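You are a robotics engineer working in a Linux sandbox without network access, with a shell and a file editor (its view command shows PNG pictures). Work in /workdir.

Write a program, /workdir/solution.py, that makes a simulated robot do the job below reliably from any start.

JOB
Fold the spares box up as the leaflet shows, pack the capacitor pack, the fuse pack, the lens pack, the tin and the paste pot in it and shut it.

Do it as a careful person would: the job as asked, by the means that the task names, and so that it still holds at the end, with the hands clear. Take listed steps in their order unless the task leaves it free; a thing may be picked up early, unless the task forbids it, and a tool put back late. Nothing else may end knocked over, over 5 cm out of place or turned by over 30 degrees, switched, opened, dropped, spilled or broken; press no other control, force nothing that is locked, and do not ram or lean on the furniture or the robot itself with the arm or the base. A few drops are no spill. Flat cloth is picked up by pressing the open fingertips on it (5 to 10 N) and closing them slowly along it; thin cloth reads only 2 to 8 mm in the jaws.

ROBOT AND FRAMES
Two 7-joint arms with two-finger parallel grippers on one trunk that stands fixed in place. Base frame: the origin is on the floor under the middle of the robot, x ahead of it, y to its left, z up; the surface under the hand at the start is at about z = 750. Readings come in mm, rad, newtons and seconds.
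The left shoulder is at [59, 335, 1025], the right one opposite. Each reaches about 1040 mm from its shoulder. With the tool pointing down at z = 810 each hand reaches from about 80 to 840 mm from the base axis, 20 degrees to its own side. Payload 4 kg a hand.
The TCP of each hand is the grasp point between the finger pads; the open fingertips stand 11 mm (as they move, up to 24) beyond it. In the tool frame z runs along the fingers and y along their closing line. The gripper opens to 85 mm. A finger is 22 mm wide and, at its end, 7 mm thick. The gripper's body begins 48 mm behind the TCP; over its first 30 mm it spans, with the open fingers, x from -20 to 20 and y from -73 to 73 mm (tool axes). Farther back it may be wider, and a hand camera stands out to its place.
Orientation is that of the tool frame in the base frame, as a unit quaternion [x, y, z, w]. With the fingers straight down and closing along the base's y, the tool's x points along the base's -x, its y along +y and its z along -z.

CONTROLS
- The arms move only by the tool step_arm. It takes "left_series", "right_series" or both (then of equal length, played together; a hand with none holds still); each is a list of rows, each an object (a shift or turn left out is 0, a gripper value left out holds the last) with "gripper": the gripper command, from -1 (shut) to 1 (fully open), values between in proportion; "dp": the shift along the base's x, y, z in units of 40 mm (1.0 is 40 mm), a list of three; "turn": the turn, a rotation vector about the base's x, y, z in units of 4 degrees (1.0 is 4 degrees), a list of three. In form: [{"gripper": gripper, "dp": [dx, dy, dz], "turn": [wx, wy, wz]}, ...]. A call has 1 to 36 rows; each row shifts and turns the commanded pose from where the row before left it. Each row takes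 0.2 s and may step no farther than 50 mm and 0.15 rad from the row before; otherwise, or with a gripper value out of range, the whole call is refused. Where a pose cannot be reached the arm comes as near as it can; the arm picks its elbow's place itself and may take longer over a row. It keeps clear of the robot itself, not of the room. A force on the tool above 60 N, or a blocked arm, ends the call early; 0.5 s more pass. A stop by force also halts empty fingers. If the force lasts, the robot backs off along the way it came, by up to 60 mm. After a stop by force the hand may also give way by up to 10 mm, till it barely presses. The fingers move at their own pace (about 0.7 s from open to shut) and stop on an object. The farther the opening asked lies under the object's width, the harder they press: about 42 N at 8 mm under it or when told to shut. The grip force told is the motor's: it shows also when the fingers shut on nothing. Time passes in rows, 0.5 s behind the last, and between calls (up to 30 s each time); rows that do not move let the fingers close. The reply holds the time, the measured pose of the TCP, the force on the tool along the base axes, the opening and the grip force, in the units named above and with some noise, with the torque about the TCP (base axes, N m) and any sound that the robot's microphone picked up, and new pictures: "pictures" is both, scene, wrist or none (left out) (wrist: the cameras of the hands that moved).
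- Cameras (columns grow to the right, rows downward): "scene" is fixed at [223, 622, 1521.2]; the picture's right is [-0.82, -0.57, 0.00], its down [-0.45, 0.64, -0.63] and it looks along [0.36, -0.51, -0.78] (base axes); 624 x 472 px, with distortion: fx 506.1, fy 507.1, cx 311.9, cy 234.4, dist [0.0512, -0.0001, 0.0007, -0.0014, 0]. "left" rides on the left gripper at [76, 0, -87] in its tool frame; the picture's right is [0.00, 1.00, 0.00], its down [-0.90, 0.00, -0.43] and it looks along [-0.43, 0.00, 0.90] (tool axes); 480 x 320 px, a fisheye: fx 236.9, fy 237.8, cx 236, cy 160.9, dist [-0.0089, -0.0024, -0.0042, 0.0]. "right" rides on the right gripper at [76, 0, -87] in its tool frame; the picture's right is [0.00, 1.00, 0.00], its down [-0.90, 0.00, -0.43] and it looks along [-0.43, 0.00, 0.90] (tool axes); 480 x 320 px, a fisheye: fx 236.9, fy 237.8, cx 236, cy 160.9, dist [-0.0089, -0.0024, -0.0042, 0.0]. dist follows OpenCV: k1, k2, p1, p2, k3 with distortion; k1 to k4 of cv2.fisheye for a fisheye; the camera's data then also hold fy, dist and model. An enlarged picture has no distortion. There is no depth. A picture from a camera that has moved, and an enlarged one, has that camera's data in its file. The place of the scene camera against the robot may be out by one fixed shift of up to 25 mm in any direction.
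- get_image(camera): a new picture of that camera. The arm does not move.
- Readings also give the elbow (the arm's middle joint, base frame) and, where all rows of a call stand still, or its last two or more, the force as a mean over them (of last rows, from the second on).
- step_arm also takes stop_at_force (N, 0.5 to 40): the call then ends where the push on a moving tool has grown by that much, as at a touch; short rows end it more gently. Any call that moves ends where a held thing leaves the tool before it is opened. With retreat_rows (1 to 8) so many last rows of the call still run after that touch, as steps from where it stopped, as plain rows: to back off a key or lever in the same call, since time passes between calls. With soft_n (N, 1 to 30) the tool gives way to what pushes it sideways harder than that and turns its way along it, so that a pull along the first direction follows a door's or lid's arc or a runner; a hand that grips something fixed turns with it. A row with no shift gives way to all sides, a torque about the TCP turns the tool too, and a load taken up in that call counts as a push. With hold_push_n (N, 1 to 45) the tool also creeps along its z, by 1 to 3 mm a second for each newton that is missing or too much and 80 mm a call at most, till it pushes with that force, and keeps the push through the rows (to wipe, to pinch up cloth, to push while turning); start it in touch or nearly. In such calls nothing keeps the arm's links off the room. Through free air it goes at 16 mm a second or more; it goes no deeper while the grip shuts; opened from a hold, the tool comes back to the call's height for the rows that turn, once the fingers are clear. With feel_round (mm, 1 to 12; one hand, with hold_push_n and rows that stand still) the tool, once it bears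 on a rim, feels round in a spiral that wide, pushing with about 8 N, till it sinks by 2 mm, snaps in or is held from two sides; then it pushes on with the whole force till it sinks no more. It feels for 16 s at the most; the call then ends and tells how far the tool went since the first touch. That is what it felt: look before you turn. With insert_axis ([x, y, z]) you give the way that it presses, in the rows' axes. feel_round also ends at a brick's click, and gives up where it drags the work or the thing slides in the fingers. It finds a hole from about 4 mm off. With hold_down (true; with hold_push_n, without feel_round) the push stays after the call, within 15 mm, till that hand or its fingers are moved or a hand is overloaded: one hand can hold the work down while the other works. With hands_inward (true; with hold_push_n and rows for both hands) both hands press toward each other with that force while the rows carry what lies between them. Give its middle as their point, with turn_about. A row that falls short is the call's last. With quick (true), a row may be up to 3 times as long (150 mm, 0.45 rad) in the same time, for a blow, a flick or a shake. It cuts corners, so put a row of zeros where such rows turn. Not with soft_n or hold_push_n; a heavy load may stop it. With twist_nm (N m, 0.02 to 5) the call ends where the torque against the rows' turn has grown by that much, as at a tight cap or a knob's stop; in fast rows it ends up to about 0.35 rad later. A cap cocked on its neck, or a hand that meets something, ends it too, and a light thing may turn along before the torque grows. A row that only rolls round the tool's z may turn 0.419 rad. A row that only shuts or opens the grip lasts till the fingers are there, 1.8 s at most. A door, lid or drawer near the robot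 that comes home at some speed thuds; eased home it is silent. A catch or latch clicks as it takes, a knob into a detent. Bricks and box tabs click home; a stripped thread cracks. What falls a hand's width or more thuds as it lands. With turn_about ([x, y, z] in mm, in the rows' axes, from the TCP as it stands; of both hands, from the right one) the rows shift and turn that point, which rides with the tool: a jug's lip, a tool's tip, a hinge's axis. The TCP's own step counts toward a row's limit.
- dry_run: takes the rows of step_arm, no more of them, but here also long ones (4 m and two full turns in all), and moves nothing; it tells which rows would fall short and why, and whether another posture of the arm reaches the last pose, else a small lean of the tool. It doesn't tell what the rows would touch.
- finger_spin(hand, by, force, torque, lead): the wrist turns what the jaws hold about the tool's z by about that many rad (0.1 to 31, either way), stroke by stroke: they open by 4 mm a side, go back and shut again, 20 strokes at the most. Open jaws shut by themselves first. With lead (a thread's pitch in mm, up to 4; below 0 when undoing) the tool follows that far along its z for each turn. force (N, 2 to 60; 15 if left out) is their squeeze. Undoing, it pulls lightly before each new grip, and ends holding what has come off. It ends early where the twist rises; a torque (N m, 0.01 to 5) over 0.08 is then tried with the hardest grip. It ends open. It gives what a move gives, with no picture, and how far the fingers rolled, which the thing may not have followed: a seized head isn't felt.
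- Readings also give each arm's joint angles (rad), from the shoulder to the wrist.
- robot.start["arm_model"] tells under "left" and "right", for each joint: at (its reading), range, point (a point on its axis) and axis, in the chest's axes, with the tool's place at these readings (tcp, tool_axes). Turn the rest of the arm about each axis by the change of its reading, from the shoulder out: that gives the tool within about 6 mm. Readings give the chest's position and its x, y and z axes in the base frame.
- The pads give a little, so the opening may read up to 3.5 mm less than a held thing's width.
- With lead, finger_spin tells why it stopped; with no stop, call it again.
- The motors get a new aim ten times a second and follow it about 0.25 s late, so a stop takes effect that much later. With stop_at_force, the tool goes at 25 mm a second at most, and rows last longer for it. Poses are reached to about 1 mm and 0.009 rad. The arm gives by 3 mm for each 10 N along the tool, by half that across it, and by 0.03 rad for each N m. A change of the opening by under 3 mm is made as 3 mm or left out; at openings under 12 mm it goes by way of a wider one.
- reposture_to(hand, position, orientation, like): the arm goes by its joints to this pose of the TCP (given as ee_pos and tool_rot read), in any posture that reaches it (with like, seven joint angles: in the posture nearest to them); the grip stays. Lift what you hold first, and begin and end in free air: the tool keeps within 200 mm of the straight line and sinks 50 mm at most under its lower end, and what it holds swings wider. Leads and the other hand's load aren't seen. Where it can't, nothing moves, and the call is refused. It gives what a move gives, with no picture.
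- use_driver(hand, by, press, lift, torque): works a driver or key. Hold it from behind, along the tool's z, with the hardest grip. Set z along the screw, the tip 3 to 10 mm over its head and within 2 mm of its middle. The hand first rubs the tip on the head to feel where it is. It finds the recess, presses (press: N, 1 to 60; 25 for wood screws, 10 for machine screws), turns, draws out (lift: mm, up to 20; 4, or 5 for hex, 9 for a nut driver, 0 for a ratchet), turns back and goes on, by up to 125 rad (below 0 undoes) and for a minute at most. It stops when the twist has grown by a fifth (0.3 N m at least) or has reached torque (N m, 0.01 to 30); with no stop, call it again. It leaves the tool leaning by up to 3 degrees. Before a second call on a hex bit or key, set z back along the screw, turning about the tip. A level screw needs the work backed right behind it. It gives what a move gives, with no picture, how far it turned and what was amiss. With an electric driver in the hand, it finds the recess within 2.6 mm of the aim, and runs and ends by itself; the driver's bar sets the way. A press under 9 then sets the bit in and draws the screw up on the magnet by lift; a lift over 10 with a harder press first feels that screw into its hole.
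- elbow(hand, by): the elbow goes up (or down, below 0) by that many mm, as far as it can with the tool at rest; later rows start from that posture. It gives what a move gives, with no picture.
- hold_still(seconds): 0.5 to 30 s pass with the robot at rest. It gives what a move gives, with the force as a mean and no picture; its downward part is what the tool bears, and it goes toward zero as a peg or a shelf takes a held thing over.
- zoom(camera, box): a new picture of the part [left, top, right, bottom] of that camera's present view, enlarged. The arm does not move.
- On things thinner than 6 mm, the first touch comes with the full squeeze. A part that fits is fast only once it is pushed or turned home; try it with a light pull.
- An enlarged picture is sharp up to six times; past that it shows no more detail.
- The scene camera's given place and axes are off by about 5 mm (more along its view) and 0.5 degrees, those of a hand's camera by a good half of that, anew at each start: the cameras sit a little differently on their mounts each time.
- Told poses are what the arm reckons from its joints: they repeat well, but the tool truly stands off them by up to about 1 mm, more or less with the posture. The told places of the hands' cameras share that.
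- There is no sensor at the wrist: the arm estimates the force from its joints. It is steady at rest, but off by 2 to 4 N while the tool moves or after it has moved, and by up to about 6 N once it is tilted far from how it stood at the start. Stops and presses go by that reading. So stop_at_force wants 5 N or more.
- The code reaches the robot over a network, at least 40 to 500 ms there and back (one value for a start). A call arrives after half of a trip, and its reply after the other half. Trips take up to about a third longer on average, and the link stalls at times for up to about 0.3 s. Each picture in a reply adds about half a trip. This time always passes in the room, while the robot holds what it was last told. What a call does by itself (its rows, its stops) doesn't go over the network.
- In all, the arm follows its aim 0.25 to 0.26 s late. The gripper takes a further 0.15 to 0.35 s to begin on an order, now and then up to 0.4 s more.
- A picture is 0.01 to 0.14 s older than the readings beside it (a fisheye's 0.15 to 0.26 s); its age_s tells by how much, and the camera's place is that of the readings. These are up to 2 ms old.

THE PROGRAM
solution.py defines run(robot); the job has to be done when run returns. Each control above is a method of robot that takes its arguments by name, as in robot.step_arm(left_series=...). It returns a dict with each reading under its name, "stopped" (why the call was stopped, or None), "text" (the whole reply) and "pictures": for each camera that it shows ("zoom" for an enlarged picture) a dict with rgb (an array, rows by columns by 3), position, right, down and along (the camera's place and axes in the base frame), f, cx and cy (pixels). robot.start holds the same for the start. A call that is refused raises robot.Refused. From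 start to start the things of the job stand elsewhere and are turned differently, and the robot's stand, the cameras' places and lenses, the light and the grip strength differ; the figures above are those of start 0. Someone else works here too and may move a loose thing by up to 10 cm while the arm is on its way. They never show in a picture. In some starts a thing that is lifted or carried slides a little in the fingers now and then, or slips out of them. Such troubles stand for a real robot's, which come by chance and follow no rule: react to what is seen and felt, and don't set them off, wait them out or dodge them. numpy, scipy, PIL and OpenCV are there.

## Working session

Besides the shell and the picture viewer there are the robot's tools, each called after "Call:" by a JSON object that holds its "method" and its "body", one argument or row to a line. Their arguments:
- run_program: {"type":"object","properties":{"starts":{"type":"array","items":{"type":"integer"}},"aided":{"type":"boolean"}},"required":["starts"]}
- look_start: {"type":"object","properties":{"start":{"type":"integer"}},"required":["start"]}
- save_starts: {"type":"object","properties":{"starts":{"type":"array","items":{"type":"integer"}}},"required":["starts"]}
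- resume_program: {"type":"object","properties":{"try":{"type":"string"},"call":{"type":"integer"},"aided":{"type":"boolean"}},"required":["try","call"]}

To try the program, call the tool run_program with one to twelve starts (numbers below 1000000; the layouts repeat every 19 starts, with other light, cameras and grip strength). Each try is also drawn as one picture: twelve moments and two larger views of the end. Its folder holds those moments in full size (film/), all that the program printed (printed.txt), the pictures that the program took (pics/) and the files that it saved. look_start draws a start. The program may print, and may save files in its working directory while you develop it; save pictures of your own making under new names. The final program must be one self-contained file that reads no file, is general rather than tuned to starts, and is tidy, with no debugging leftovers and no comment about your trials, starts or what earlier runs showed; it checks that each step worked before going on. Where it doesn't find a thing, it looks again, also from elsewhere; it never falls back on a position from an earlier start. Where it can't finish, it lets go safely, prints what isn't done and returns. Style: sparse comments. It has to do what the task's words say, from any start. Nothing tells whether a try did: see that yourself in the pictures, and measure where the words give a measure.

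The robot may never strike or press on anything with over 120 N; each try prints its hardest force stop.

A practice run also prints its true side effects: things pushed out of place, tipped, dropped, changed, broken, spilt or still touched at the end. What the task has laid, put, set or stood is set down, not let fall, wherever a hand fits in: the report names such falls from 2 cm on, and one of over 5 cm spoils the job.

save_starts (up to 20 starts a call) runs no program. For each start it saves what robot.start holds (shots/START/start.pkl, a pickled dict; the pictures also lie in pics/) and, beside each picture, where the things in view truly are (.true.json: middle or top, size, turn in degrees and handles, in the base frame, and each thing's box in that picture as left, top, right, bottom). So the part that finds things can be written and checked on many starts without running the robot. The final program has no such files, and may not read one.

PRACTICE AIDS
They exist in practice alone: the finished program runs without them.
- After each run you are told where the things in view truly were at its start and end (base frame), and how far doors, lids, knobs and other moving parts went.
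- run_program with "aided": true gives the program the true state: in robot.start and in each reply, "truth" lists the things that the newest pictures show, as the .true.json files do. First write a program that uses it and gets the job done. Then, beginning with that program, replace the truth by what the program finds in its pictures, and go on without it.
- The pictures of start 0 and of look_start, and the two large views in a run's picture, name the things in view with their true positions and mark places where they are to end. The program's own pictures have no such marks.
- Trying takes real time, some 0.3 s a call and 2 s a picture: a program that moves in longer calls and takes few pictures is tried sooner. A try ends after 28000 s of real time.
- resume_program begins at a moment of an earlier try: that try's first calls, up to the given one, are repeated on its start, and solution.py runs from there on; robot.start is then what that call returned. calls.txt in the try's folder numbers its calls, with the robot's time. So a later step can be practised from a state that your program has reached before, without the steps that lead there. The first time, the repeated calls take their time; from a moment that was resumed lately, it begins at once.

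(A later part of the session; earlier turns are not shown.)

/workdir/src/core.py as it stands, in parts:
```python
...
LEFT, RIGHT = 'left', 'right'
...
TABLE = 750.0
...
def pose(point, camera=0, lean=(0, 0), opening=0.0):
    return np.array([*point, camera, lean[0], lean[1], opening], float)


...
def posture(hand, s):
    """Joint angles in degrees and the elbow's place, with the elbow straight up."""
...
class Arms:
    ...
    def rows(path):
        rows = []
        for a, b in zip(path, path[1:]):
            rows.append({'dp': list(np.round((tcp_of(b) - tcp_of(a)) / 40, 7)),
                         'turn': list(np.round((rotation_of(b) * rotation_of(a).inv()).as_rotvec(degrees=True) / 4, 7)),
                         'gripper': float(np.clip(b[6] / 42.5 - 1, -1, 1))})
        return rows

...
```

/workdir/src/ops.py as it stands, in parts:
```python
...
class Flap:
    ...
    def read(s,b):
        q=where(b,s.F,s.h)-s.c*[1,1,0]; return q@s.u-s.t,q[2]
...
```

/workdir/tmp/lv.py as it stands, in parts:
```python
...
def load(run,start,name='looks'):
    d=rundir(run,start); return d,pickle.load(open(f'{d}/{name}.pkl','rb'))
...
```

```bash
cd /workdir; cat src/dev.py; cat tmp/tr.sh tmp/lg.sh; ls runs | tail -30
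```

```text
# ======== DEV ========
import pickle, time as _time, traceback
np.set_printoptions(precision=1,suppress=True,linewidth=250)
TRUTH={}; FRESH=set(); DUMP=[]; STATE={}
LOG=open('log.txt','w'); OUT=open('out.txt','w')
def say(*a):
    t=' '.join(str(x) for x in a); OUT.write(t+'\n'); OUT.flush(); LOG.write('## '+t+'\n'); LOG.flush()
def _name(n):
    n=n.replace('spares box ','').replace('lid wing','wing').replace('lid flap','flap'); w=n.split(' ',1)
    return (w[1],-1 if w[0]=='left' else 1) if w[0] in('left','right') else n
def _sh(n): return ''.join(x[0] for x in n.split()) if isinstance(n,str) else ''.join(x[0] for x in n[0].split())+'-+'[n[1]>0]
def _note(r):
    if r.get('pictures'):
        for t in r.get('truth') or []: TRUTH[_name(t['name'])]=t; FRESH.add(_name(t['name']))
_take=Arms.take
def _take2(self,r):
    _take(self,r); _note(r); STATE['calls']=STATE.get('calls',0)+1
    extra=[l for l in r['text'].split('\n') if not re.match(r'(time|left_|right_|chest|stops so|(left|right) joints allow)',l) and 'changed by as much' not in l and 'picture' not in l.lower() and l not in('taken','') and not l.endswith('can: row 1')]
    if extra: say('  note c%d t%.0f:'%(STATE['calls'],self.reading['time']),extra)
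    J=STATE.get('job'); F=J.frame if J else WORLD
    LOG.write('c%d t%.1f '%(STATE['calls'],self.reading['time'])+' | '.join('%s w%.1f F%s j%s'%(F.local(self.measured(h)[:3]),self.opening(h),self.force(h)@F.axes,np.round(np.degrees(self.reading[h+'_joint angles'])).astype(int)) for h in HANDS)+'\n'); LOG.flush()
    return r
Arms.take=_take2
def true_frame():
    a,b=[],[]
    for n in FRESH:
        if n=='spares box': a.append((0,0)); b.append(TRUTH[n]['centre'][:2])
        elif n in PANELS and PANELS[n][0]=='base': a.append(PANELS[n][1]); b.append(TRUTH[n]['pivot'][:2])
    if 'spares box' not in FRESH: return None
    t=TRUTH['spares box']; a,b=np.array(a,float),np.array(b,float); A,B=a-a.mean(0),b-b.mean(0); yaw=t['yaw']
    if t['tilt']>3:
        c=np.array(t['centre'][:2])-turn_z(yaw).apply([0,71.5*(1-cos(t['tilt']))+0,0])[:2]
        return Frame(*c,yaw)
    if len(a)>2: yaw+=np.clip(wrap(np.degrees(np.arctan2((A[:,0]*B[:,1]-A[:,1]*B[:,0]).sum(),(A*B).sum()))-yaw),-.5,.5)
    return Frame(*(b.mean(0)-turn_z(yaw).apply([*a.mean(0),0])[:2]),yaw)
def true_angles():
    d={n:TRUTH[n]['now'] for n in TRUTH if 'now' in TRUTH[n]}
    if 'spares box' in TRUTH and TRUTH['spares box']['tilt']>3: d['base']=TRUTH['spares box']['tilt']
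    return d
_fit=fit
def fit(*a,**k):
    r=_fit(*a,**k); STATE.setdefault('shares',[]).append(r[2]); return r
_alook=Arms.look
def _alook2(self,hand):
    p,poses=_alook(self,hand)
    STATE.setdefault('shots',[]).append((hand,STATE['calls'],{k:v for k,v in p.items() if k!='rgb'},poses)); return p,poses
Arms.look=_alook2
def _wrap_look(name):
    old=getattr(Bench,name)
    def new(self,*a,**k):
        FRESH.clear(); STATE['shares']=[]; STATE['shots']=[]; prior=(self.frame,dict(self.angles)); t0=_time.process_time(); doubts=list(self.doubts)
        try: return old(self,*a,**k)
        finally:
            T=true_frame(); ta=true_angles()
            err='err %s %.1f'%(T.local(self.frame.origin)[:2],wrap(self.frame.yaw-T.yaw)) if T else ''
            mv='mv %s %.1f'%(prior[0].local(self.frame.origin)[:2],wrap(self.frame.yaw-prior[0].yaw))
            an=' '.join('%s %.0f%s'%(_sh(n),self.angles.get(n,0),'/%.0f'%ta[n] if n in ta and (n in FRESH or n=='base') else '') for n in PANELS if abs(self.angles.get(n,0)-STATE.get('shown',{}).get(n,0))>4 or (n in FRESH and n in ta and abs(ta[n]-self.angles.get(n,0))>5))
            STATE['shown']=dict(self.angles)
            say('   #%d c%d %s q%s %s %s %s (%.1fs)'%(len(DUMP),STATE.get('calls',0),''.join(s[0][0] for s in STATE['shots'])[:3],','.join('%.2f'%q for q in STATE['shares']),mv,err,an,_time.process_time()-t0))
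            fr=lambda F:F and (*F.origin[:2],F.yaw)
            DUMP.append(dict(step=STATE.get('step'),shots=STATE['shots'],prior=(fr(prior[0]),prior[1]),post=(fr(self.frame),dict(self.angles)),true=(fr(T),ta),holder=self.holder,doubts=doubts,
                truth={n:TRUTH[n] for n in FRESH},cams={h:dict(vars(c)) for h,c in self.cameras.items()}))
            pickle.dump(DUMP,open('looks.pkl','wb'))
            if self.room and not STATE.get('room'): STATE['room']=1; pickle.dump(vars(self.room),open('room.pkl','wb'))
    setattr(Bench,name,new)
for _n in ('locate','find_box'): _wrap_look(_n)
_move=Arms.move
def _move2(self,ways,*a,**k):
    n=max(len(w) for w in ways.values()); prev=dict(self.goal); worst=(1e9,); reach=(1e9,)
    for i in range(n):
        nxt={h:(unwind(h,ways[h][min(i,len(ways[h])-1)]) if h in ways else prev[h]) for h in HANDS}
        far=max(np.abs(nxt[h]-prev[h])[:6].max() for h in HANDS)
        for t in np.linspace(0,1,int(far/25)+2)[1:] if far>8 or i==n-1 else ():
            ps={h:prev[h]+t*(nxt[h]-prev[h]) for h in HANDS}
            worst=min(worst,(clearance(ps),i)); reach=min(reach,*[(ease(h,ps[h]),h,i) for h in ways])
        if far>8: prev=nxt
    if worst[0]<STATE.get('cl',3): say('  CLEAR %.0f at %d of %d'%(*worst,n),traceback.extract_stack()[-4].name,traceback.extract_stack()[-4].lineno)
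    if reach[0]<STATE.get('cl',3): say('  EASE %.0f %s at %d of %d'%(*reach,n),traceback.extract_stack()[-4].name,traceback.extract_stack()[-4].lineno)
    return _move(self,ways,*a,**k)
Arms.move=_move2
_notice=Job.notice; ITEMS=[]
def _notice2(self,views):
    before=dict(self.places); res={n:max((spot(v,n) for v in views),key=lambda f:f[0]) for n in THINGS}; _notice(self,views); out=[]
    for n,(q,f) in res.items():
        t=TRUTH.get(n) if n in FRESH else None
        if q>0.3 or t: out.append('%s %.2f %s'%(n[:3],q,('%.0f,%.0f'%tuple(f.origin[:2]-t['centre'][:2]) if t else 'at%.0f,%.0f'%tuple(self.frame.local(f.origin)[:2])) if q>0.3 else ''))
    say('   i%d c%d'%(len(ITEMS),STATE.get('calls',0)),' | '.join(out))
    ITEMS.append(dict(shots=STATE['shots'][-len(views):],truth={n:TRUTH[n] for n in FRESH},cams={h:dict(vars(c)) for h,c in self.cameras.items()})); pickle.dump(ITEMS,open('items.pkl','wb')); FRESH.clear()
Job.notice=_notice2
_elbow=Arms.raise_elbow
def _elbow2(self,hand):
    d=lambda:np.linalg.norm(posture(hand,self.goal[hand])[1]-self.reading[hand+'_elbow']); a=d(); _elbow(self,hand)
    if a>55: LOG.write('## elbow %s %.0f->%.0f off %.1f\n'%(hand,a,d(),np.linalg.norm(tcp_of(self.goal[hand])-self.reading[hand+'_ee_pos'])))
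    if a>55 and d()>45: say('  ELBOW c%d %s %.0f->%.0f'%(STATE.get('calls',0),hand,a,d()))
Arms.raise_elbow=_elbow2
_persist=Job.persist; SAVED={}
def _persist2(self,step):
    STATE['job']=self; index=STATE['index']=STATE.get('index',-1)+1
    if index<STATE.get('from',0): return
    if 'restore' in STATE:
        d=STATE.pop('restore'); self.arms.goal=d.pop('goal'); self.frame=Frame(*d.pop('frame')); self.places={n:Frame(*f) for n,f in d.pop('places').items()}
        for h,c in d.pop('cams').items(): vars(self.cameras[h]).update(c)
        self.room=Room.__new__(Room); vars(self.room).update(d.pop('room')); STATE['calls']=d.pop('calls'); vars(self).update(d)
        for H in (HOLD_FROM_BACK,HOLD_IN_MIDDLE,HOLD_FROM_FRONT,HOLD_WALL_TOP):
            if self.held_at is not None and np.allclose(H,self.held_at): self.held_at=H
    fr=lambda F:(*F.origin[:2],F.yaw)
    SAVED[index]=dict(goal=dict(self.arms.goal),frame=fr(self.frame),places={n:fr(f) for n,f in self.places.items()},cams={h:dict(vars(c)) for h,c in self.cameras.items()},calls=STATE.get('calls',0),angles=dict(self.angles),holder=self.holder,held_at=self.held_at,set_in=set(self.set_in))
    pickle.dump(SAVED,open('saved.pkl','wb'))
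    nm=step.func.__name__+str(list(step.args)) if isinstance(step,partial) else step.__name__; STATE['step']=nm
    def logged():
        say('%s s%d c%d t%.0f at %s %.0f'%(nm,index,STATE.get('calls',0),self.arms.reading['time'],self.frame.origin[:2].round(),self.frame.yaw))
        try: step()
        except Trouble as e:
            say('  TROUBLE c%d:'%STATE.get('calls',0),str(e)[:100]); raise
    return _persist(self,logged)
Job.persist=_persist2
_recover=Job.recover
def _recover2(self):
    try: _recover(self)
    except Trouble as e:
        say('  TROUBLE in recover c%d:'%STATE.get('calls',0),str(e)[:100]); raise
Job.recover=_recover2
#!/bin/bash
# tr.sh run : troubles and notable notes by start
for d in /workdir/runs/$(printf %03d $1)_start*; do echo "== ${d##*_} $(grep -E '^[a-z_]+.* s[0-9]+ c' $d/out.txt | sed -n 6p | sed 's/.* at //')"
awk '/^[a-z]/{step=$1} /TROUBLE|CLEAR|leant|stopped|thud|crack|EASE -[0-9][0-9]/{print "  " step, $0}' $d/out.txt | grep -v "stop_at_force\|push .*grew\|touch" | sed "s/; the commanded pose is now the measured one//" | tr -s ' ' | cut -c1-${2:-170} | head -${3:-8}; done
#!/bin/bash
# lg.sh run start from to
grep -E '^c[0-9]+ ' /workdir/runs/$(printf %03d $1)_start$2/log.txt | awk -v a=$3 -v b=$4 '{n=substr($1,2)+0; if(n>=a&&n<=b) print}' | tr -s ' ' | sed 's/\[ /[/g' | if [ -n "$5" ]; then cat; else sed -E 's/ j\[[^]]*\]//g'; fi
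048_start29
048_start4
048_start6
048_start7
049_start100
049_start101
049_start102
049_start103
049_start104
049_start105
049_start106
049_start107
049_start108
049_start109
050_start109
051_start110
051_start111
051_start112
051_start113
051_start114
051_start115
051_start116
051_start118
051_start121
051_start124
sol_042.py
sol_046.py
sol_048.py
sol_049.py
sol_051.py
```

```bash
cd /workdir; ls runs/051_start116; head -30 runs/051_start116/log.txt | cut -c1-220; cat runs/051_start116/calls.txt | head -12 | cut -c1-200; for d in runs/04[689]_start* runs/051_start*; do echo -n "${d##*/} "; grep -m1 '^c1 ' $d/log.txt | grep -o 'j\[[^]]*\]' | tr -s ' ' | tr '\n' ' '; echo; done
```

```text
calls.txt
film
film.png
log.txt
looks.pkl
out.txt
pics
printed.txt
saved.pkl
solution.py
## new s0 c0 t0 at [0. 0.] 0
##   EASE -18 right at 0 of 5 find_box 826
c1 t8.1 [542.1  38.4 325. ] w85.2 F[ 0.3 -1.1 -0.8] j[ 24  38 -17  47  11  96 143] | [ 408.3 -359.7  324.3] w85.2 F[-1.5  0.6  0.9] j[127  -6 129  95   5  81 -88]
c2 t12.1 [542.3  38.2 325.2] w2.4 F[-0.1 -0.9 -1.2] j[ 24  38 -17  44  11  99 143] | [ 407.3 -359.4  324.7] w0.0 F[-1.6 -2.   0.2] j[ 138   -5  143   93    3   83 -175]
##   EASE -9 right at 2 of 5 find_box 826
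##   note c3 t17: ['right hand out of reach, approached as far as the arm can: row 15 (row 15: joint 1 at its end (1 is at the shoulder); short by 20.0 mm and 0.105 rad)']
c3 t16.6 [499.8 259.4 279.3] w0.0 F[-0.6 -2.  -0.5] j[  4  19  -7  82   2  79 119] | [495.7 -59.  283.2] w0.0 F[-0.2 -0.7 -0.3] j[ 175  -51   91   68   53  102 -159]
##   note c4 t18: ['right hand out of reach, approached as far as the arm can: row 1 (row 1: joint 1 at its end (1 is at the shoulder); short by 19.0 mm and 0.087 rad)']
c4 t17.6 [499.9 259.3 279.2] w0.0 F[-0.4 -2.1 -0.5] j[  4  19  -7  82   2  79 119] | [496.4 -57.9 283.2] w0.0 F[-0.6  0.1  0.3] j[ 175  -51   91   69   53  102 -159]
##   note c5 t19: ['right hand out of reach, approached as far as the arm can: row 1 (row 1: joint 1 at its end (1 is at the shoulder); short by 17.0 mm and 0.087 rad)']
c5 t18.7 [499.9 259.3 279.3] w0.0 F[-0.4 -2.  -0.4] j[  4  19  -7  82   2  79 119] | [497.4 -56.8 283.4] w0.0 F[-2.3 -0.9  0.9] j[ 175  -51   91   68   53  102 -159]
c6 t20.0 [499.9 259.3 279.2] w0.0 F[-0.5 -2.1 -0.5] j[  4  19  -7  82   2  79 119] | [497.3 -57.2 283.5] w0.0 F[-3.  -1.4  1. ] j[ 175  -49   95   69   50  100 -157]
## elbow right 216->203 off 0.4
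##   ELBOW c6 right 216->203
c7 t21.4 [500.  259.3 279.3] w0.0 F[-0.6 -2.1 -0.6] j[  4  19  -7  82   2  79 119] | [497.3 -57.1 283.2] w0.0 F[-2.9 -1.4  0.9] j[ 175  -49   95   69   50  100 -157]
c8 t21.4 [500.  259.3 279.3] w0.0 F[-0.6 -2.1 -0.6] j[  4  19  -7  82   2  79 119] | [497.3 -57.1 283.2] w0.0 F[-2.9 -1.4  0.9] j[ 175  -49   95   69   50  100 -157]
c9 t21.4 [500.  259.3 279.3] w0.0 F[-0.6 -2.1 -0.6] j[  4  19  -7  82   2  79 119] | [497.3 -57.1 283.2] w0.0 F[-2.9 -1.4  0.9] j[ 175  -49   95   69   50  100 -157]
##   note c10 t25: ['right hand out of reach, approached as far as the arm can: row 6 (row 6: joint 1 at its end (1 is at the shoulder); short by 3.0 mm and 0.14 rad)']
c10 t25.2 [500.2 258.9 279.1] w0.0 F[ 0.  -0.5 -0.5] j[ 8 19 -2 82  1 79 92] | [498.7 -55.5 282.5] w0.0 F[-1.   0.  -0.5] j[ 175  -53   87   68   56  104 -138]
##   note c11 t28: ['right hand out of reach, approached as far as the arm can: row 5 (row 5: joint 1 at its end (1 is at the shoulder); short by 3.0 mm and 0.122 rad)']
c11 t27.7 [500.4 258.6 279.2] w0.0 F[ 1.7 -1.9  0.4] j[12 19  4 82 -1 79 61] | [498.7 -52.8 282. ] w0.0 F[-0.8  0.2 -0.2] j[ 176  -49   96   68   50   99 -105]
##   note c12 t29: ['right hand out of reach, approached as far as the arm can: row 2 (row 2: joint 1 at its end (1 is at the shoulder); short by 2.0 mm and 0.14 rad)']
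c12 t29.0 [500.4 259.  279.3] w0.0 F[-0.1 -0.8 -2.1] j[13 19  6 82 -2 79 50] | [499.6 -52.3 281.9] w0.0 F[-0.9 -2.4 -0.1] j[175 -50  94  69  51  99 -99]
##   note c13 t30: ['right hand out of reach, approached as far as the arm can: row 2 (row 2: joint 1 at its end (1 is at the shoulder); short by 2.0 mm and 0.052 rad)']
c13 t30.3 [500.6 259.5 279.5] w0.0 F[ 0.9 -0.7 -2.9] j[14 19  8 82 -3 79 41] | [499.5 -51.9 282. ] w0.0 F[-0.1 -1.   0.2] j[175 -52  91  69  53 101 -91]
##    #0 c13 lr q mv [0. 0.] 0.0 err [  89.9 -328.3] 98.6  (0.5s)
##   TROUBLE c13: a pose is out of reach
c14 t31.4 [500.4 259.4 279.7] w0.0 F[ 0.6 -0.6 -2.8] j[14 19  8 82 -3 79 41] | [499.4 -52.  282.1] w0.0 F[-0.3 -1.   0.3] j[175 -52  91  69  53 101 -91]
c15 t32.5 [500.4 259.4 279.6] w0.0 F[ 0.6 -0.7 -2.7] j[14 19  8 82 -3 79 41] | [499.4 -52.  282. ] w0.0 F[-0.1 -1.   0.3] j[175 -52  91  69  53 101 -91]
##   note c16 t36: ['the right upper arm leant on something, up to 47 N', 'hardest press of base, trunk or arm so far: 35 N', 'stopped in row 11 (right hand): the arm was blocked (upper arm on something outside); the com
1 8.1 s step_arm
2 12.1 s step_arm
3 16.6 s step_arm
4 17.6 s step_arm
5 18.7 s step_arm
6 20.0 s elbow
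7 21.4 s hold_still
8 21.8 s get_image
9 22.3 s get_image
10 25.2 s step_arm
11 27.7 s step_arm
12 29.0 s step_arm
046_start1 j[ 41 22 -7 83 3 75 131] j[ 28 18 59 84 -16 87 -149] 
046_start10 j[ 6 32 -32 70 17 82 143] j[-24 31 -64 78 28 88 142] 
046_start11 j[ -1 13 -30 84 6 85 152] j[-24 33 -61 87 29 77 140] 
046_start13 j[ -8 24 -34 81 13 79 153] j[-11 16 -46 83 11 86 146] 
046_start2 j[ 26 39 -18 42 12 99 142] j[ 27 20 55 89 -17 80 -151] 
046_start3 j[ 12 36 -30 66 17 82 140] j[ 34 27 64 82 -25 86 -151] 
046_start4 j[ 3 29 -28 77 14 77 149] j[-28 16 -44 85 11 83 164] 
046_start6 j[-26 38 -72 85 36 83 133] j[-26 32 -64 85 30 81 140] 
046_start7 j[ 5 30 -30 74 15 79 146] j[-17 30 -50 85 23 76 144] 
046_start8 j[-30 24 -59 83 21 85 151] j[-10 31 -47 82 23 77 143] 
048_start14 j[ 19 22 -20 71 7 88 142] j[-43 29 -80 81 29 93 146] 
048_start15 j[-12 27 -41 85 18 75 150] j[-22 32 -63 80 28 84 140] 
048_start17 j[ 1 33 -38 73 20 81 142] j[ 12 32 51 73 -25 85 -144] 
048_start18 j[ 21 24 -19 78 8 78 140] j[ 52 21 84 89 -21 88 -147] 
048_start29 j[ 5 19 -30 86 10 78 144] j[-2 23 -4 82 2 75 87] 
048_start4 j[ 3 29 -28 77 14 77 149] j[-28 16 -44 85 11 83 164] 
048_start6 j[-26 38 -72 85 36 83 133] j[-26 33 -64 85 30 81 140] 
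048_start7 j[ 5 30 -30 74 15 79 146] j[-17 30 -50 85 23 76 145] 
049_start100 j[-11 31 -49 79 23 80 142] j[-13 32 -52 80 25 80 142] 
049_start101 j[ 7 32 -32 68 16 84 144] j[-25 32 -65 83 29 83 141] 
049_start102 j[-14 32 -45 80 23 77 149] j[-20 28 -54 84 23 79 146] 
049_start103 j[-20 31 -54 88 25 74 143] j[-10 32 -48 81 24 77 141] 
049_start104 j[ 20 27 -23 80 10 75 137] j[ 27 33 52 78 -25 81 -156] 
049_start105 j[ 12 21 -26 78 9 83 142] j[-14 28 -49 76 21 86 147] 
049_start106 j[-10 27 -41 80 18 79 148] j[-22 33 -62 82 29 82 140] 
049_start107 j[-10 29 -47 75 21 84 145] j[-38 21 -62 83 19 87 156] 
049_start108 j[-11 25 -41 80 16 81 151] j[ 31 29 51 84 -22 78 -159] 
049_start109 j[ 25 27 -17 80 8 74 138] j[ 17 24 49 89 -18 75 -146] 
051_start110 j[ -4 16 -38 82 10 86 147] j[-14 28 -49 77 21 84 146] 
051_start111 j[ 26 20 -25 84 8 78 128] j[27 8 32 94 -5 79 96] 
051_start112 j[ 24 29 -20 79 10 74 136] j[ 27 24 51 91 -19 75 -153] 
051_start113 j[ 20 26 -23 79 10 77 137] j[-43 38 -77 92 38 80 142] 
051_start114 j[-14 18 -33 82 10 83 162] j[-21 29 -58 77 24 87 145] 
051_start115 j[ 50 19 8 81 -3 81 138] j[ 27 23 52 90 -19 76 -153] 
051_start116 j[ 24 38 -17 47 11 96 143] j[127 -6 129 95 5 81 -88] 
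051_start118 j[-11 32 -49 79 24 80 142] j[-23 29 -55 86 24 78 146] 
051_start121 j[ -6 30 -40 81 20 76 145] j[-24 30 -55 79 25 83 150] 
051_start124 j[ 1 30 -34 73 16 82 146] j[-22 30 -57 86 26 77 144] 
```

```bash
cd /workdir; ls shots | tr '\n' ' '; python3 - <<'E'
import pickle,glob,numpy as np
np.set_printoptions(precision=0,suppress=True,linewidth=200)
for f in sorted(glob.glob('shots/*/start.pkl'),key=lambda f:int(f.split('/')[1])):
    s=pickle.load(open(f,'rb'))
    print(f.split('/')[1],np.array(s['left_ee_pos']),np.degrees(s['left_joint angles']),np.array(s['right_ee_pos']),np.degrees(s['right_joint angles']))
print([ (j['range']) for j in s['arm_model']['right']['joints']] if 'joints' in s['arm_model']['right'] else s['arm_model']['right'])
E
```

```text
0 1 10 11 12 13 14 15 16 17 18 2 28 3 4 47 5 6 7 8 9 0 [ 486.  242. 1011.] [ -9.  22. -29.  89.  11.  72. 158.] [ 415. -199. 1077.] [-26.  18. -62.  89.  16.  82. 143.]
1 [ 376.   -5. 1012.] [ 42.  23.  -7.  85.   3.  73. 131.] [ 460. -426. 1081.] [  28.   19.   59.   86.  -16.   85. -149.]
2 [ 543.   22. 1080.] [ 25.  39. -18.  45.  12.  97. 142.] [ 470. -415. 1037.] [  27.   21.   55.   91.  -17.   77. -150.]
3 [538.  80. 999.] [ 12.  37. -29.  68.  17.  80. 140.] [ 508. -370. 1049.] [  34.   28.   64.   83.  -25.   84. -151.]
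4 [ 520.  160. 1005.] [  3.  29. -28.  79.  14.  75. 149.] [ 455. -297. 1074.] [-28.  17. -44.  87.  12.  81. 164.]
5 [ 500.  213. 1015.] [-11.  27. -40.  85.  17.  75. 150.] [ 426. -173. 1060.] [-10.  17. -45.  89.  12.  79. 144.]
6 [ 497.  220. 1003.] [-26.  39. -72.  86.  37.  81. 133.] [ 492. -230. 1012.] [-25.  33. -64.  87.  30.  79. 139.]
7 [ 524.  143. 1010.] [  5.  31. -29.  76.  15.  77. 146.] [ 500. -212.  997.] [-16.  30. -50.  87.  24.  74. 144.]
8 [ 474.  265. 1061.] [-30.  25. -58.  84.  21.  83. 151.] [ 511. -184.  995.] [-10.  32. -46.  83.  23.  75. 142.]
9 [ 373.   48. 1031.] [ 38.  17.  -5.  90.   2.  74. 136.] [ 498. -395. 1032.] [  33.   28.   65.   87.  -26.   81. -146.]
10 [ 529.  123. 1016.] [  6.  33. -32.  72.  17.  80. 143.] [ 495. -225. 1057.] [-24.  31. -64.  80.  28.  86. 142.]
11 [ 422.  183. 1087.] [ -1.  13. -30.  86.   7.  83. 151.] [ 494. -227.  992.] [-24.  34. -61.  89.  30.  75. 139.]
12 [ 452.   81. 1057.] [ 20.  23. -19.  77.   7.  81. 141.] [ 464. -282. 1053.] [-34.  24. -60.  88.  21.  81. 153.]
13 [ 500.  212. 1027.] [ -8.  25. -34.  83.  14.  76. 153.] [ 424. -176. 1089.] [-11.  16. -46.  85.  12.  84. 145.]
14 [ 453.   83. 1080.] [ 19.  22. -20.  74.   7.  85. 142.] [ 457. -295. 1093.] [-43.  30. -80.  83.  29.  91. 146.]
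15 [ 498.  217. 1003.] [-12.  27. -41.  86.  18.  73. 149.] [ 499. -216. 1034.] [-22.  33. -62.  82.  29.  82. 140.]
16 [ 455.   70. 1086.] [ 24.  23. -16.  71.   6.  87. 142.] [ 532. -332. 1012.] [-37.  39. -67.  81.  36.  83. 150.]
17 [ 526.  137. 1009.] [  1.  33. -38.  75.  20.  78. 142.] [ 543. -472. 1027.] [  12.   33.   51.   75.  -25.   83. -143.]
18 [ 454.   72. 1025.] [ 21.  25. -19.  80.   8.  76. 140.] [ 436. -375. 1081.] [  52.   22.   84.   91.  -22.   86. -147.]
28 [ 535.   96. 1017.] [ 10.  35. -31.  68.  18.  81. 141.] [ 514. -358.  998.] [  30.   28.   53.   89.  -23.   74. -155.]
47 [ 452.   85. 1091.] [ 19.  22. -20.  72.   8.  87. 142.] [ 491. -408. 1020.] [  29.   26.   60.   90.  -23.   78. -147.]
{'at': [0.51051, 0.4592, 1.05139, 1.56312, -0.40527, 1.3549, -2.55691], 'range': [[-3.05433, 3.05433], [-2.19911, 2.19911], [-3.05433, 3.05433], [0.03491, 2.53073], [-3.05433, 3.05433], [-2.04204, 2.04204], [-3.05433, 3.05433]], 'point': [[60.0, -330.0, -128.4], [62.6, -334.7, 0.0], [147.1, -294.7, 188.6], [231.2, -243.9, 374.7], [404.0, -351.0, 327.8], [490.4, -407.8, 305.3], [490.7, -407.7, 137.8]], 'axis': [[0.0, 0.0, 1.0], [-0.4886, 0.8725, 0.0], [-0.3867, -0.2166, -0.8964], [0.4364, 0.8133, -0.3847], [-0.8154, 0.5383, 0.2132], [0.551, 0.8345, 0.0005], [-0.0012, 0.0003, 1.0]], 'slides': [False, False, False, False, False, False, False], 'tcp': [490.9, -407.8, -4.2], 'tool_axes': [[-1.0, -0.001, -0.0012], [-0.001, 1.0, -0.0003], [0.0012, -0.0003, -1.0]]}
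```

```bash
cd /workdir; cat > tmp/sh.py <<'E'
import re,sys,glob,numpy as np
for run in sys.argv[1:]:
  for d in sorted(glob.glob('runs/%03d_start*'%int(run))):
    step=''; rows=[]
    for l in open(d+'/log.txt'):
        m=re.match(r'## ([a-z_]+)\S*.* s\d+ c\d+ t',l)
        if m: step=m.group(1)
        if re.match(r'c\d+ ',l):
            js=[np.array(x.split(),int) for x in re.findall(r'j\[([^]]*)\]',l)]
            rows.append((l.split()[0],step,js))
    out=[]
    for k,h in enumerate('LR'):
        a=min(rows[3:],key=lambda r:r[2][k][1]); b=max(rows[3:],key=lambda r:abs(r[2][k][2]))
        out.append('%s minj2 %s %s %s | maxj3 %s %s %s'%(h,a[0],a[1][:8],a[2][k][:3],b[0],b[1][:8],b[2][k][:3]))
    print(d[5:],' || '.join(out))
E
python3 tmp/sh.py 48 49 51 | tr -s ' '
```

```text
048_start14 L minj2 c203 fold_tuc [9 5 2] | maxj3 c12 new [36 21 40] || R minj2 c40 slide_to [ 6 3 12] | maxj3 c144 lock_fro [-17 60 -55]
048_start15 L minj2 c201 fold_tuc [ 1 8 15] | maxj3 c43 slide_to [-25 39 -50] || R minj2 c41 slide_to [ 8 3 14] | maxj3 c12 new [57 35 47]
048_start17 L minj2 c208 fold_tuc [19 5 13] | maxj3 c44 slide_to [ -5 55 -58] || R minj2 c42 slide_to [14 3 20] | maxj3 c149 lock_fro [-17 59 -54]
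048_start18 L minj2 c208 fold_tuc [8 6 8] | maxj3 c11 new [37 21 41] || R minj2 c43 slide_to [19 3 27] | maxj3 c11 new [ 10 37 -48]
048_start29 L minj2 c76 fold_ear [-15 8 14] | maxj3 c49 slide_to [52 23 30] || R minj2 c39 slide_to [10 3 17] | maxj3 c144 lock_fro [ 2 53 -43]
048_start4 L minj2 c405 shut_lid [-19 8 9] | maxj3 c45 slide_to [-30 45 -55] || R minj2 c43 slide_to [0 3 6] | maxj3 c405 shut_lid [32 3 41]
048_start6 L minj2 c18 raise_si [-22 8 6] | maxj3 c60 raise_si [52 23 54] || R minj2 c45 slide_to [13 3 17] | maxj3 c12 new [50 32 33]
048_start7 L minj2 c80 fold_ear [-18 8 11] | maxj3 c13 new [35 21 39] || R minj2 c44 slide_to [ 8 3 14] | maxj3 c396 shut_lid [32 3 41]
049_start100 L minj2 c199 fold_tuc [-13 4 5] | maxj3 c242 fold_tuc [ 3 35 30] || R minj2 c392 shut_lid [24 3 32] | maxj3 c12 new [56 35 46]
049_start101 L minj2 c18 raise_si [-14 8 14] | maxj3 c12 new [34 21 37] || R minj2 c45 slide_to [19 3 23] | maxj3 c12 new [52 33 36]
049_start102 L minj2 c234 fold_tuc [19 5 14] | maxj3 c277 fold_tuc [19 36 37] || R minj2 c44 slide_to [10 3 17] | maxj3 c147 lock_fro [-21 42 -60]
049_start103 L minj2 c78 fold_ear [-13 8 16] | maxj3 c12 new [36 21 40] || R minj2 c41 slide_to [14 3 21] | maxj3 c396 shut_lid [49 4 59]
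049_start104 L minj2 c201 fold_tuc [7 7 9] | maxj3 c40 slide_to [ 8 44 -36] || R minj2 c39 slide_to [17 3 24] | maxj3 c11 new [ 12 37 -44]
049_start105 L minj2 c77 fold_ear [-23 8 5] | maxj3 c11 new [31 20 32] || R minj2 c40 slide_to [13 3 19] | maxj3 c144 lock_fro [ -1 55 -47]
049_start106 L minj2 c80 fold_ear [-10 8 20] | maxj3 c18 raise_si [ -9 27 -36] || R minj2 c43 slide_to [-2 3 4] | maxj3 c12 new [55 34 42]
049_start107 L minj2 c394 shut_lid [-21 8 7] | maxj3 c50 slide_to [ 1 48 -51] || R minj2 c40 slide_to [10 3 17] | maxj3 c77 fold_ear [52 47 32]
049_start108 L minj2 c202 fold_tuc [-14 7 1] | maxj3 c54 raise_si [30 23 28] || R minj2 c41 slide_to [25 3 32] | maxj3 c13 new [ 12 36 -43]
049_start109 L minj2 c206 fold_tuc [20 5 14] | maxj3 c11 new [38 22 43] || R minj2 c43 slide_to [ 8 4 15] | maxj3 c146 lock_fro [-18 62 -58]
051_start110 L minj2 c205 fold_tuc [-11 7 3] | maxj3 c12 new [48 26 61] || R minj2 c43 slide_to [ 8 3 14] | maxj3 c393 shut_lid [54 4 64]
051_start111 L minj2 c19 new [26 7 17] | maxj3 c40 new [35 34 52] || R minj2 c68 slide_to [15 3 22] | maxj3 c172 lock_fro [ 7 48 -38]
051_start112 L minj2 c391 shut_lid [-12 8 18] | maxj3 c44 slide_to [ -6 56 -60] || R minj2 c42 slide_to [12 3 19] | maxj3 c391 shut_lid [31 3 39]
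051_start113 L minj2 c79 fold_ear [ 7 9 39] | maxj3 c18 raise_si [ 12 36 -40] || R minj2 c43 slide_to [13 3 20] | maxj3 c147 lock_fro [ 2 52 -45]
051_start114 L minj2 c77 fold_ear [-12 8 17] | maxj3 c327 pack [-14 22 -34] || R minj2 c40 slide_to [1 3 7] | maxj3 c11 new [56 34 44]
051_start115 L minj2 c78 fold_ear [-2 8 29] | maxj3 c12 new [51 29 69] || R minj2 c42 slide_to [ 9 3 16] | maxj3 c146 lock_fro [ 6 50 -40]
051_start116 L minj2 c48 new [-10 8 14] | maxj3 c19 new [30 20 30] || R minj2 c16 new [128 -55 64] | maxj3 c18 new [118 -13 105]
051_start118 L minj2 c162 lock_fro [-12 8 17] | maxj3 c44 slide_to [-29 45 -55] || R minj2 c42 slide_to [ 6 3 13] | maxj3 c12 new [58 35 49]
051_start121 L minj2 c79 fold_ear [-17 8 12] | maxj3 c12 new [42 23 50] || R minj2 c185 seat_tab [16 3 23] | maxj3 c498 shut_lid [42 4 52]
051_start124 L minj2 c78 fold_ear [-22 8 5] | maxj3 c12 new [32 20 33] || R minj2 c41 slide_to [11 3 18] | maxj3 c392 shut_lid [46 4 56]
```

Call:
{"method": "save_starts", "body": {
  "starts": [116]
}}

```text
shots/116: start.pkl, pics/000_scene.true.json, pics/000_right.true.json, pics/000_left.true.json
```

```bash
cd /workdir; python3 - <<'E'
import pickle,numpy as np
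np.set_printoptions(precision=0,suppress=True,linewidth=200)
s=pickle.load(open('shots/116/start.pkl','rb'))
print(np.array(s['right_ee_pos']),np.degrees(s['right_joint angles']))
exec(open('src/core.py').read())
for x in (380,400,420,440):
  for z in (200,250): print(x,z,posture(RIGHT,pose((x,-360,TABLE+z)))[0][:4],posture(LEFT,pose((x,490,TABLE+z)))[0][:4])
E
cat > tmp/sh2.py <<'E'
import re,sys,glob,numpy as np,collections
best=collections.defaultdict(list)
for run in sys.argv[1:]:
  for d in sorted(glob.glob('runs/%03d_start*'%int(run))):
    if d.endswith('116'): continue
    step=''
    for l in open(d+'/log.txt'):
        m=re.match(r'## ([a-z_]+)\S*.* s\d+ c\d+ t',l)
        if m: step=m.group(1)
        if re.match(r'c\d+ ',l):
            js=[np.array(x.split(),int) for x in re.findall(r'j\[([^]]*)\]',l)]
            for k in (0,1): best[step,'LR'[k]].append((js[k][1],d[5:],l.split()[0]))
for k,v in best.items():
    v.sort()
    if v[0][0]<14: print(k,[(int(a),b,c) for a,b,c in v[:2]], sorted({int(a) for a,_,_ in v})[:6])
E
python3 tmp/sh2.py 46 48 49 51
```

```text
[ 408. -359. 1086.] [112. -37.  75.  95.  36.  95. 142.]
380 200 [ -4.   7.  -0. 113.] [-26.  11.   0. 108.]
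380 250 [ -4.   4.  -0. 107.] [-26.   8.   0. 102.]
400 200 [ -4.   9.  -0. 110.] [-24.  14.   0. 105.]
400 250 [ -4.   6.  -0. 104.] [-24.  11.   0.  99.]
420 200 [ -4.  12.  -0. 107.] [-23.  16.   0. 102.]
420 250 [ -4.   9.  -0. 101.] [-23.  13.   0.  96.]
440 200 [ -4.  14.  -0. 104.] [-22.  18.   0.  99.]
440 250 [-4. 12. -0. 98.] [-22.  15.   0.  92.]
('new', 'L') [(7, '051_start111', 'c19'), (7, '051_start111', 'c20')] [7, 8, 12, 13, 16, 18]
('new', 'R') [(8, '051_start111', 'c1'), (9, '048_start18', 'c2')] [8, 9, 10, 13, 14, 16]
('raise_side', 'L') [(8, '048_start18', 'c17'), (8, '048_start6', 'c18')] [8, 9, 17, 18, 19, 22]
('slide_to_site', 'R') [(3, '046_start1', 'c41'), (3, '046_start1', 'c42')] [3, 4, 30, 37, 39, 43]
('fold_ear', 'L') [(8, '046_start10', 'c78'), (8, '046_start11', 'c78')] [8, 9, 10, 11, 12, 13]
('lock_front', 'L') [(8, '046_start10', 'c148'), (8, '046_start10', 'c149')] [8, 9, 19, 20, 21, 22]
('lock_front', 'R') [(3, '051_start118', 'c162'), (3, '051_start118', 'c163')] [3, 4, 5, 30, 31, 32]
('seat_tabs', 'L') [(8, '051_start121', 'c185'), (8, '051_start121', 'c186')] [8, 14, 15, 16, 17, 18]
('seat_tabs', 'R') [(3, '051_start121', 'c185'), (3, '051_start121', 'c186')] [3, 30, 31, 32, 33, 34]
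('lift_back', 'L') [(6, '049_start100', 'c195'), (6, '049_start100', 'c196')] [6, 7, 8, 9, 10, 11]
('fold_tuck', 'L') [(4, '049_start100', 'c199'), (4, '049_start100', 'c200')] [4, 5, 6, 7, 8, 9]
('fold_tuck', 'R') [(3, '048_start15', 'c265'), (3, '048_start15', 'c266')] [3, 30, 32, 34, 44, 45]
('pack', 'L') [(8, '046_start1', 'c301'), (8, '046_start1', 'c302')] [8, 19, 20, 21, 22, 23]
('pack', 'R') [(3, '046_start1', 'c301'), (3, '046_start1', 'c302')] [3, 18, 19, 20, 21, 22]
('shut_lid', 'L') [(8, '046_start13', 'c395'), (8, '046_start2', 'c402')] [8, 9, 19, 20, 22, 23]
('shut_lid', 'R') [(3, '046_start11', 'c396'), (3, '046_start6', 'c400')] [3, 4, 5, 26, 27, 28]
```

Call:
{"method": "save_starts", "body": {
  "starts": [300,301,302,303,304,305,306,307,308,309,310,311,312,313,314,315,316,317,318,111]
}}

```text
shots/300: start.pkl, pics/000_scene.true.json, pics/000_right.true.json, pics/000_left.true.json
shots/301: start.pkl, pics/000_scene.true.json, pics/000_right.true.json, pics/000_left.true.json
shots/302: start.pkl, pics/000_scene.true.json, pics/000_right.true.json, pics/000_left.true.json
shots/303: start.pkl, pics/000_scene.true.json, pics/000_right.true.json, pics/000_left.true.json
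shots/304: start.pkl, pics/000_scene.true.json, pics/000_right.true.json, pics/000_left.true.json
shots/305: start.pkl, pics/000_scene.true.json, pics/000_right.true.json, pics/000_left.true.json
shots/306: start.pkl, pics/000_scene.true.json, pics/000_right.true.json, pics/000_left.true.json
shots/307: start.pkl, pics/000_scene.true.json, pics/000_right.true.json, pics/000_left.true.json
shots/308: start.pkl, pics/000_scene.true.json, pics/000_right.true.json, pics/000_left.true.json
shots/309: start.pkl, pics/000_scene.true.json, pics/000_right.true.json, pics/000_left.true.json
shots/310: start.pkl, pics/000_scene.true.json, pics/000_right.true.json, pics/000_left.true.json
shots/311: start.pkl, pics/000_scene.true.json, pics/000_right.true.json, pics/000_left.true.json
shots/312: start.pkl, pics/000_scene.true.json, pics/000_right.true.json, pics/000_left.true.json
shots/313: start.pkl, pics/000_scene.true.json, pics/000_right.true.json, pics/000_left.true.json
shots/314: start.pkl, pics/000_scene.true.json, pics/000_right.true.json, pics/000_left.true.json
shots/315: start.pkl, pics/000_scene.true.json, pics/000_right.true.json, pics/000_left.true.json
shots/316: start.pkl, pics/000_scene.true.json, pics/000_right.true.json, pics/000_left.true.json
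shots/317: start.pkl, pics/000_scene.true.json, pics/000_right.true.json, pics/000_left.true.json
shots/318: start.pkl, pics/000_scene.true.json, pics/000_right.true.json, pics/000_left.true.json
shots/111: start.pkl, pics/000_scene.true.json, pics/000_right.true.json, pics/000_left.true.json
```

Call:
{"method": "save_starts", "body": {
  "starts": [320,321,322,323,324,325,326,327,328,329,330,331,332,333,334,335,336,337,338,339]
}}

```text
shots/320: start.pkl, pics/000_scene.true.json, pics/000_right.true.json, pics/000_left.true.json
shots/321: start.pkl, pics/000_scene.true.json, pics/000_right.true.json, pics/000_left.true.json
shots/322: start.pkl, pics/000_scene.true.json, pics/000_right.true.json, pics/000_left.true.json
shots/323: start.pkl, pics/000_scene.true.json, pics/000_right.true.json, pics/000_left.true.json
shots/324: start.pkl, pics/000_scene.true.json, pics/000_right.true.json, pics/000_left.true.json
shots/325: start.pkl, pics/000_scene.true.json, pics/000_right.true.json, pics/000_left.true.json
shots/326: start.pkl, pics/000_scene.true.json, pics/000_right.true.json, pics/000_left.true.json
shots/327: start.pkl, pics/000_scene.true.json, pics/000_right.true.json, pics/000_left.true.json
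shots/328: start.pkl, pics/000_scene.true.json, pics/000_right.true.json, pics/000_left.true.json
shots/329: start.pkl, pics/000_scene.true.json, pics/000_right.true.json, pics/000_left.true.json
shots/330: start.pkl, pics/000_scene.true.json, pics/000_right.true.json, pics/000_left.true.json
shots/331: start.pkl, pics/000_scene.true.json, pics/000_right.true.json, pics/000_left.true.json
shots/332: start.pkl, pics/000_scene.true.json, pics/000_right.true.json, pics/000_left.true.json
shots/333: start.pkl, pics/000_scene.true.json, pics/000_right.true.json, pics/000_left.true.json
shots/334: start.pkl, pics/000_scene.true.json, pics/000_right.true.json, pics/000_left.true.json
shots/335: start.pkl, pics/000_scene.true.json, pics/000_right.true.json, pics/000_left.true.json
shots/336: start.pkl, pics/000_scene.true.json, pics/000_right.true.json, pics/000_left.true.json
shots/337: start.pkl, pics/000_scene.true.json, pics/000_right.true.json, pics/000_left.true.json
shots/338: start.pkl, pics/000_scene.true.json, pics/000_right.true.json, pics/000_left.true.json
shots/339: start.pkl, pics/000_scene.true.json, pics/000_right.true.json, pics/000_left.true.json
```

```bash
cd /workdir; head -14 runs/051_start111/out.txt | cut -c1-220; tmp/lg.sh 51 111 1 4 j
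```

```text
new s0 c0 t0 at [0. 0.] 0
  EASE -29 right at 4 of 5 find_box 826
  EASE -11 right at 2 of 5 find_box 826
  ELBOW c41 left 107->64
   #0 c44 lrl q0.43,0.47,0.99 mv [495.5  25. ] -89.8 err [-0.2 -1.5] 0.2  (5.5s)
raise_side[1] s1 c44 t77 at [495.  25.] -90
   #1 c49 rl q0.81 mv [ 1.2 -0.5] 0.1 err [ 1. -2.] 0.2  (0.2s)
   #2 c66 l q0.93,0.91 mv [-0.6 -0.6] -0.4 err [ 0.  -3.1] 0.1 s- 93/93 fe- -43/-39 be- -39/-39 (0.3s)
slide_to_site s2 c66 t118 at [494.  24.] -90
   #3 c71 l q0.89 mv [-0.3  2.2] 0.1 err [-0.3 -0.8] 0.3  (0.1s)
   #4 c80 l q0.92 mv [-2.   2.2] -0.5 err [-2.4  1. ] -0.2  (0.1s)
raise_side[2] s3 c80 t152 at [474.  93.] -21
   #5 c84 rl q0.83 mv [ 1.4 -1.2] 0.2 err [-1.  -0.2] -0.0  (0.2s)
   #6 c102 l q0.85,0.84 mv [ 0.1 -1.3] 0.4 err [ 0.1 -2. ] 0.4 s+ 94/93 fe+ -42 be+ -42/-40 (0.3s)
c1 t8.0 [374.5 29. 284.9] w85.3 F[0.6 0. -0.9] j[26 20 -25 84 8 78 128] | [430.3 -332.9 309.5] w85.3 F[1.2 0.4 0.1] j[27 8 32 94 -5 79 96]
c2 t13.2 [374.6 29.1 285.2] w0.0 F[-0.3 1.7 -1.2] j[26 19 -26 83 8 80 129] | [430.2 -332.7 309.1] w0.0 F[0.3 0.4 2. ] j[-25 10 -29 90 5 81 175]
c3 t16.4 [500.3 260.6 279.9] w0.0 F[-0.5 1.6 -1.2] j[2 19 -10 81 3 79 118] | [499.9 -39.5 279.2] w0.0 F[0.2 0.2 0.4] j[19 33 -29 63 15 87 110]
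c4 t17.8 [500.2 260.5 280. ] w0.0 F[-0.5 1.7 -1.1] j[2 19 -10 81 3 79 118] | [499.9 -39.7 279.5] w0.0 F[-0.1 0. 0.1] j[24 32 -18 64 10 86 114]
```

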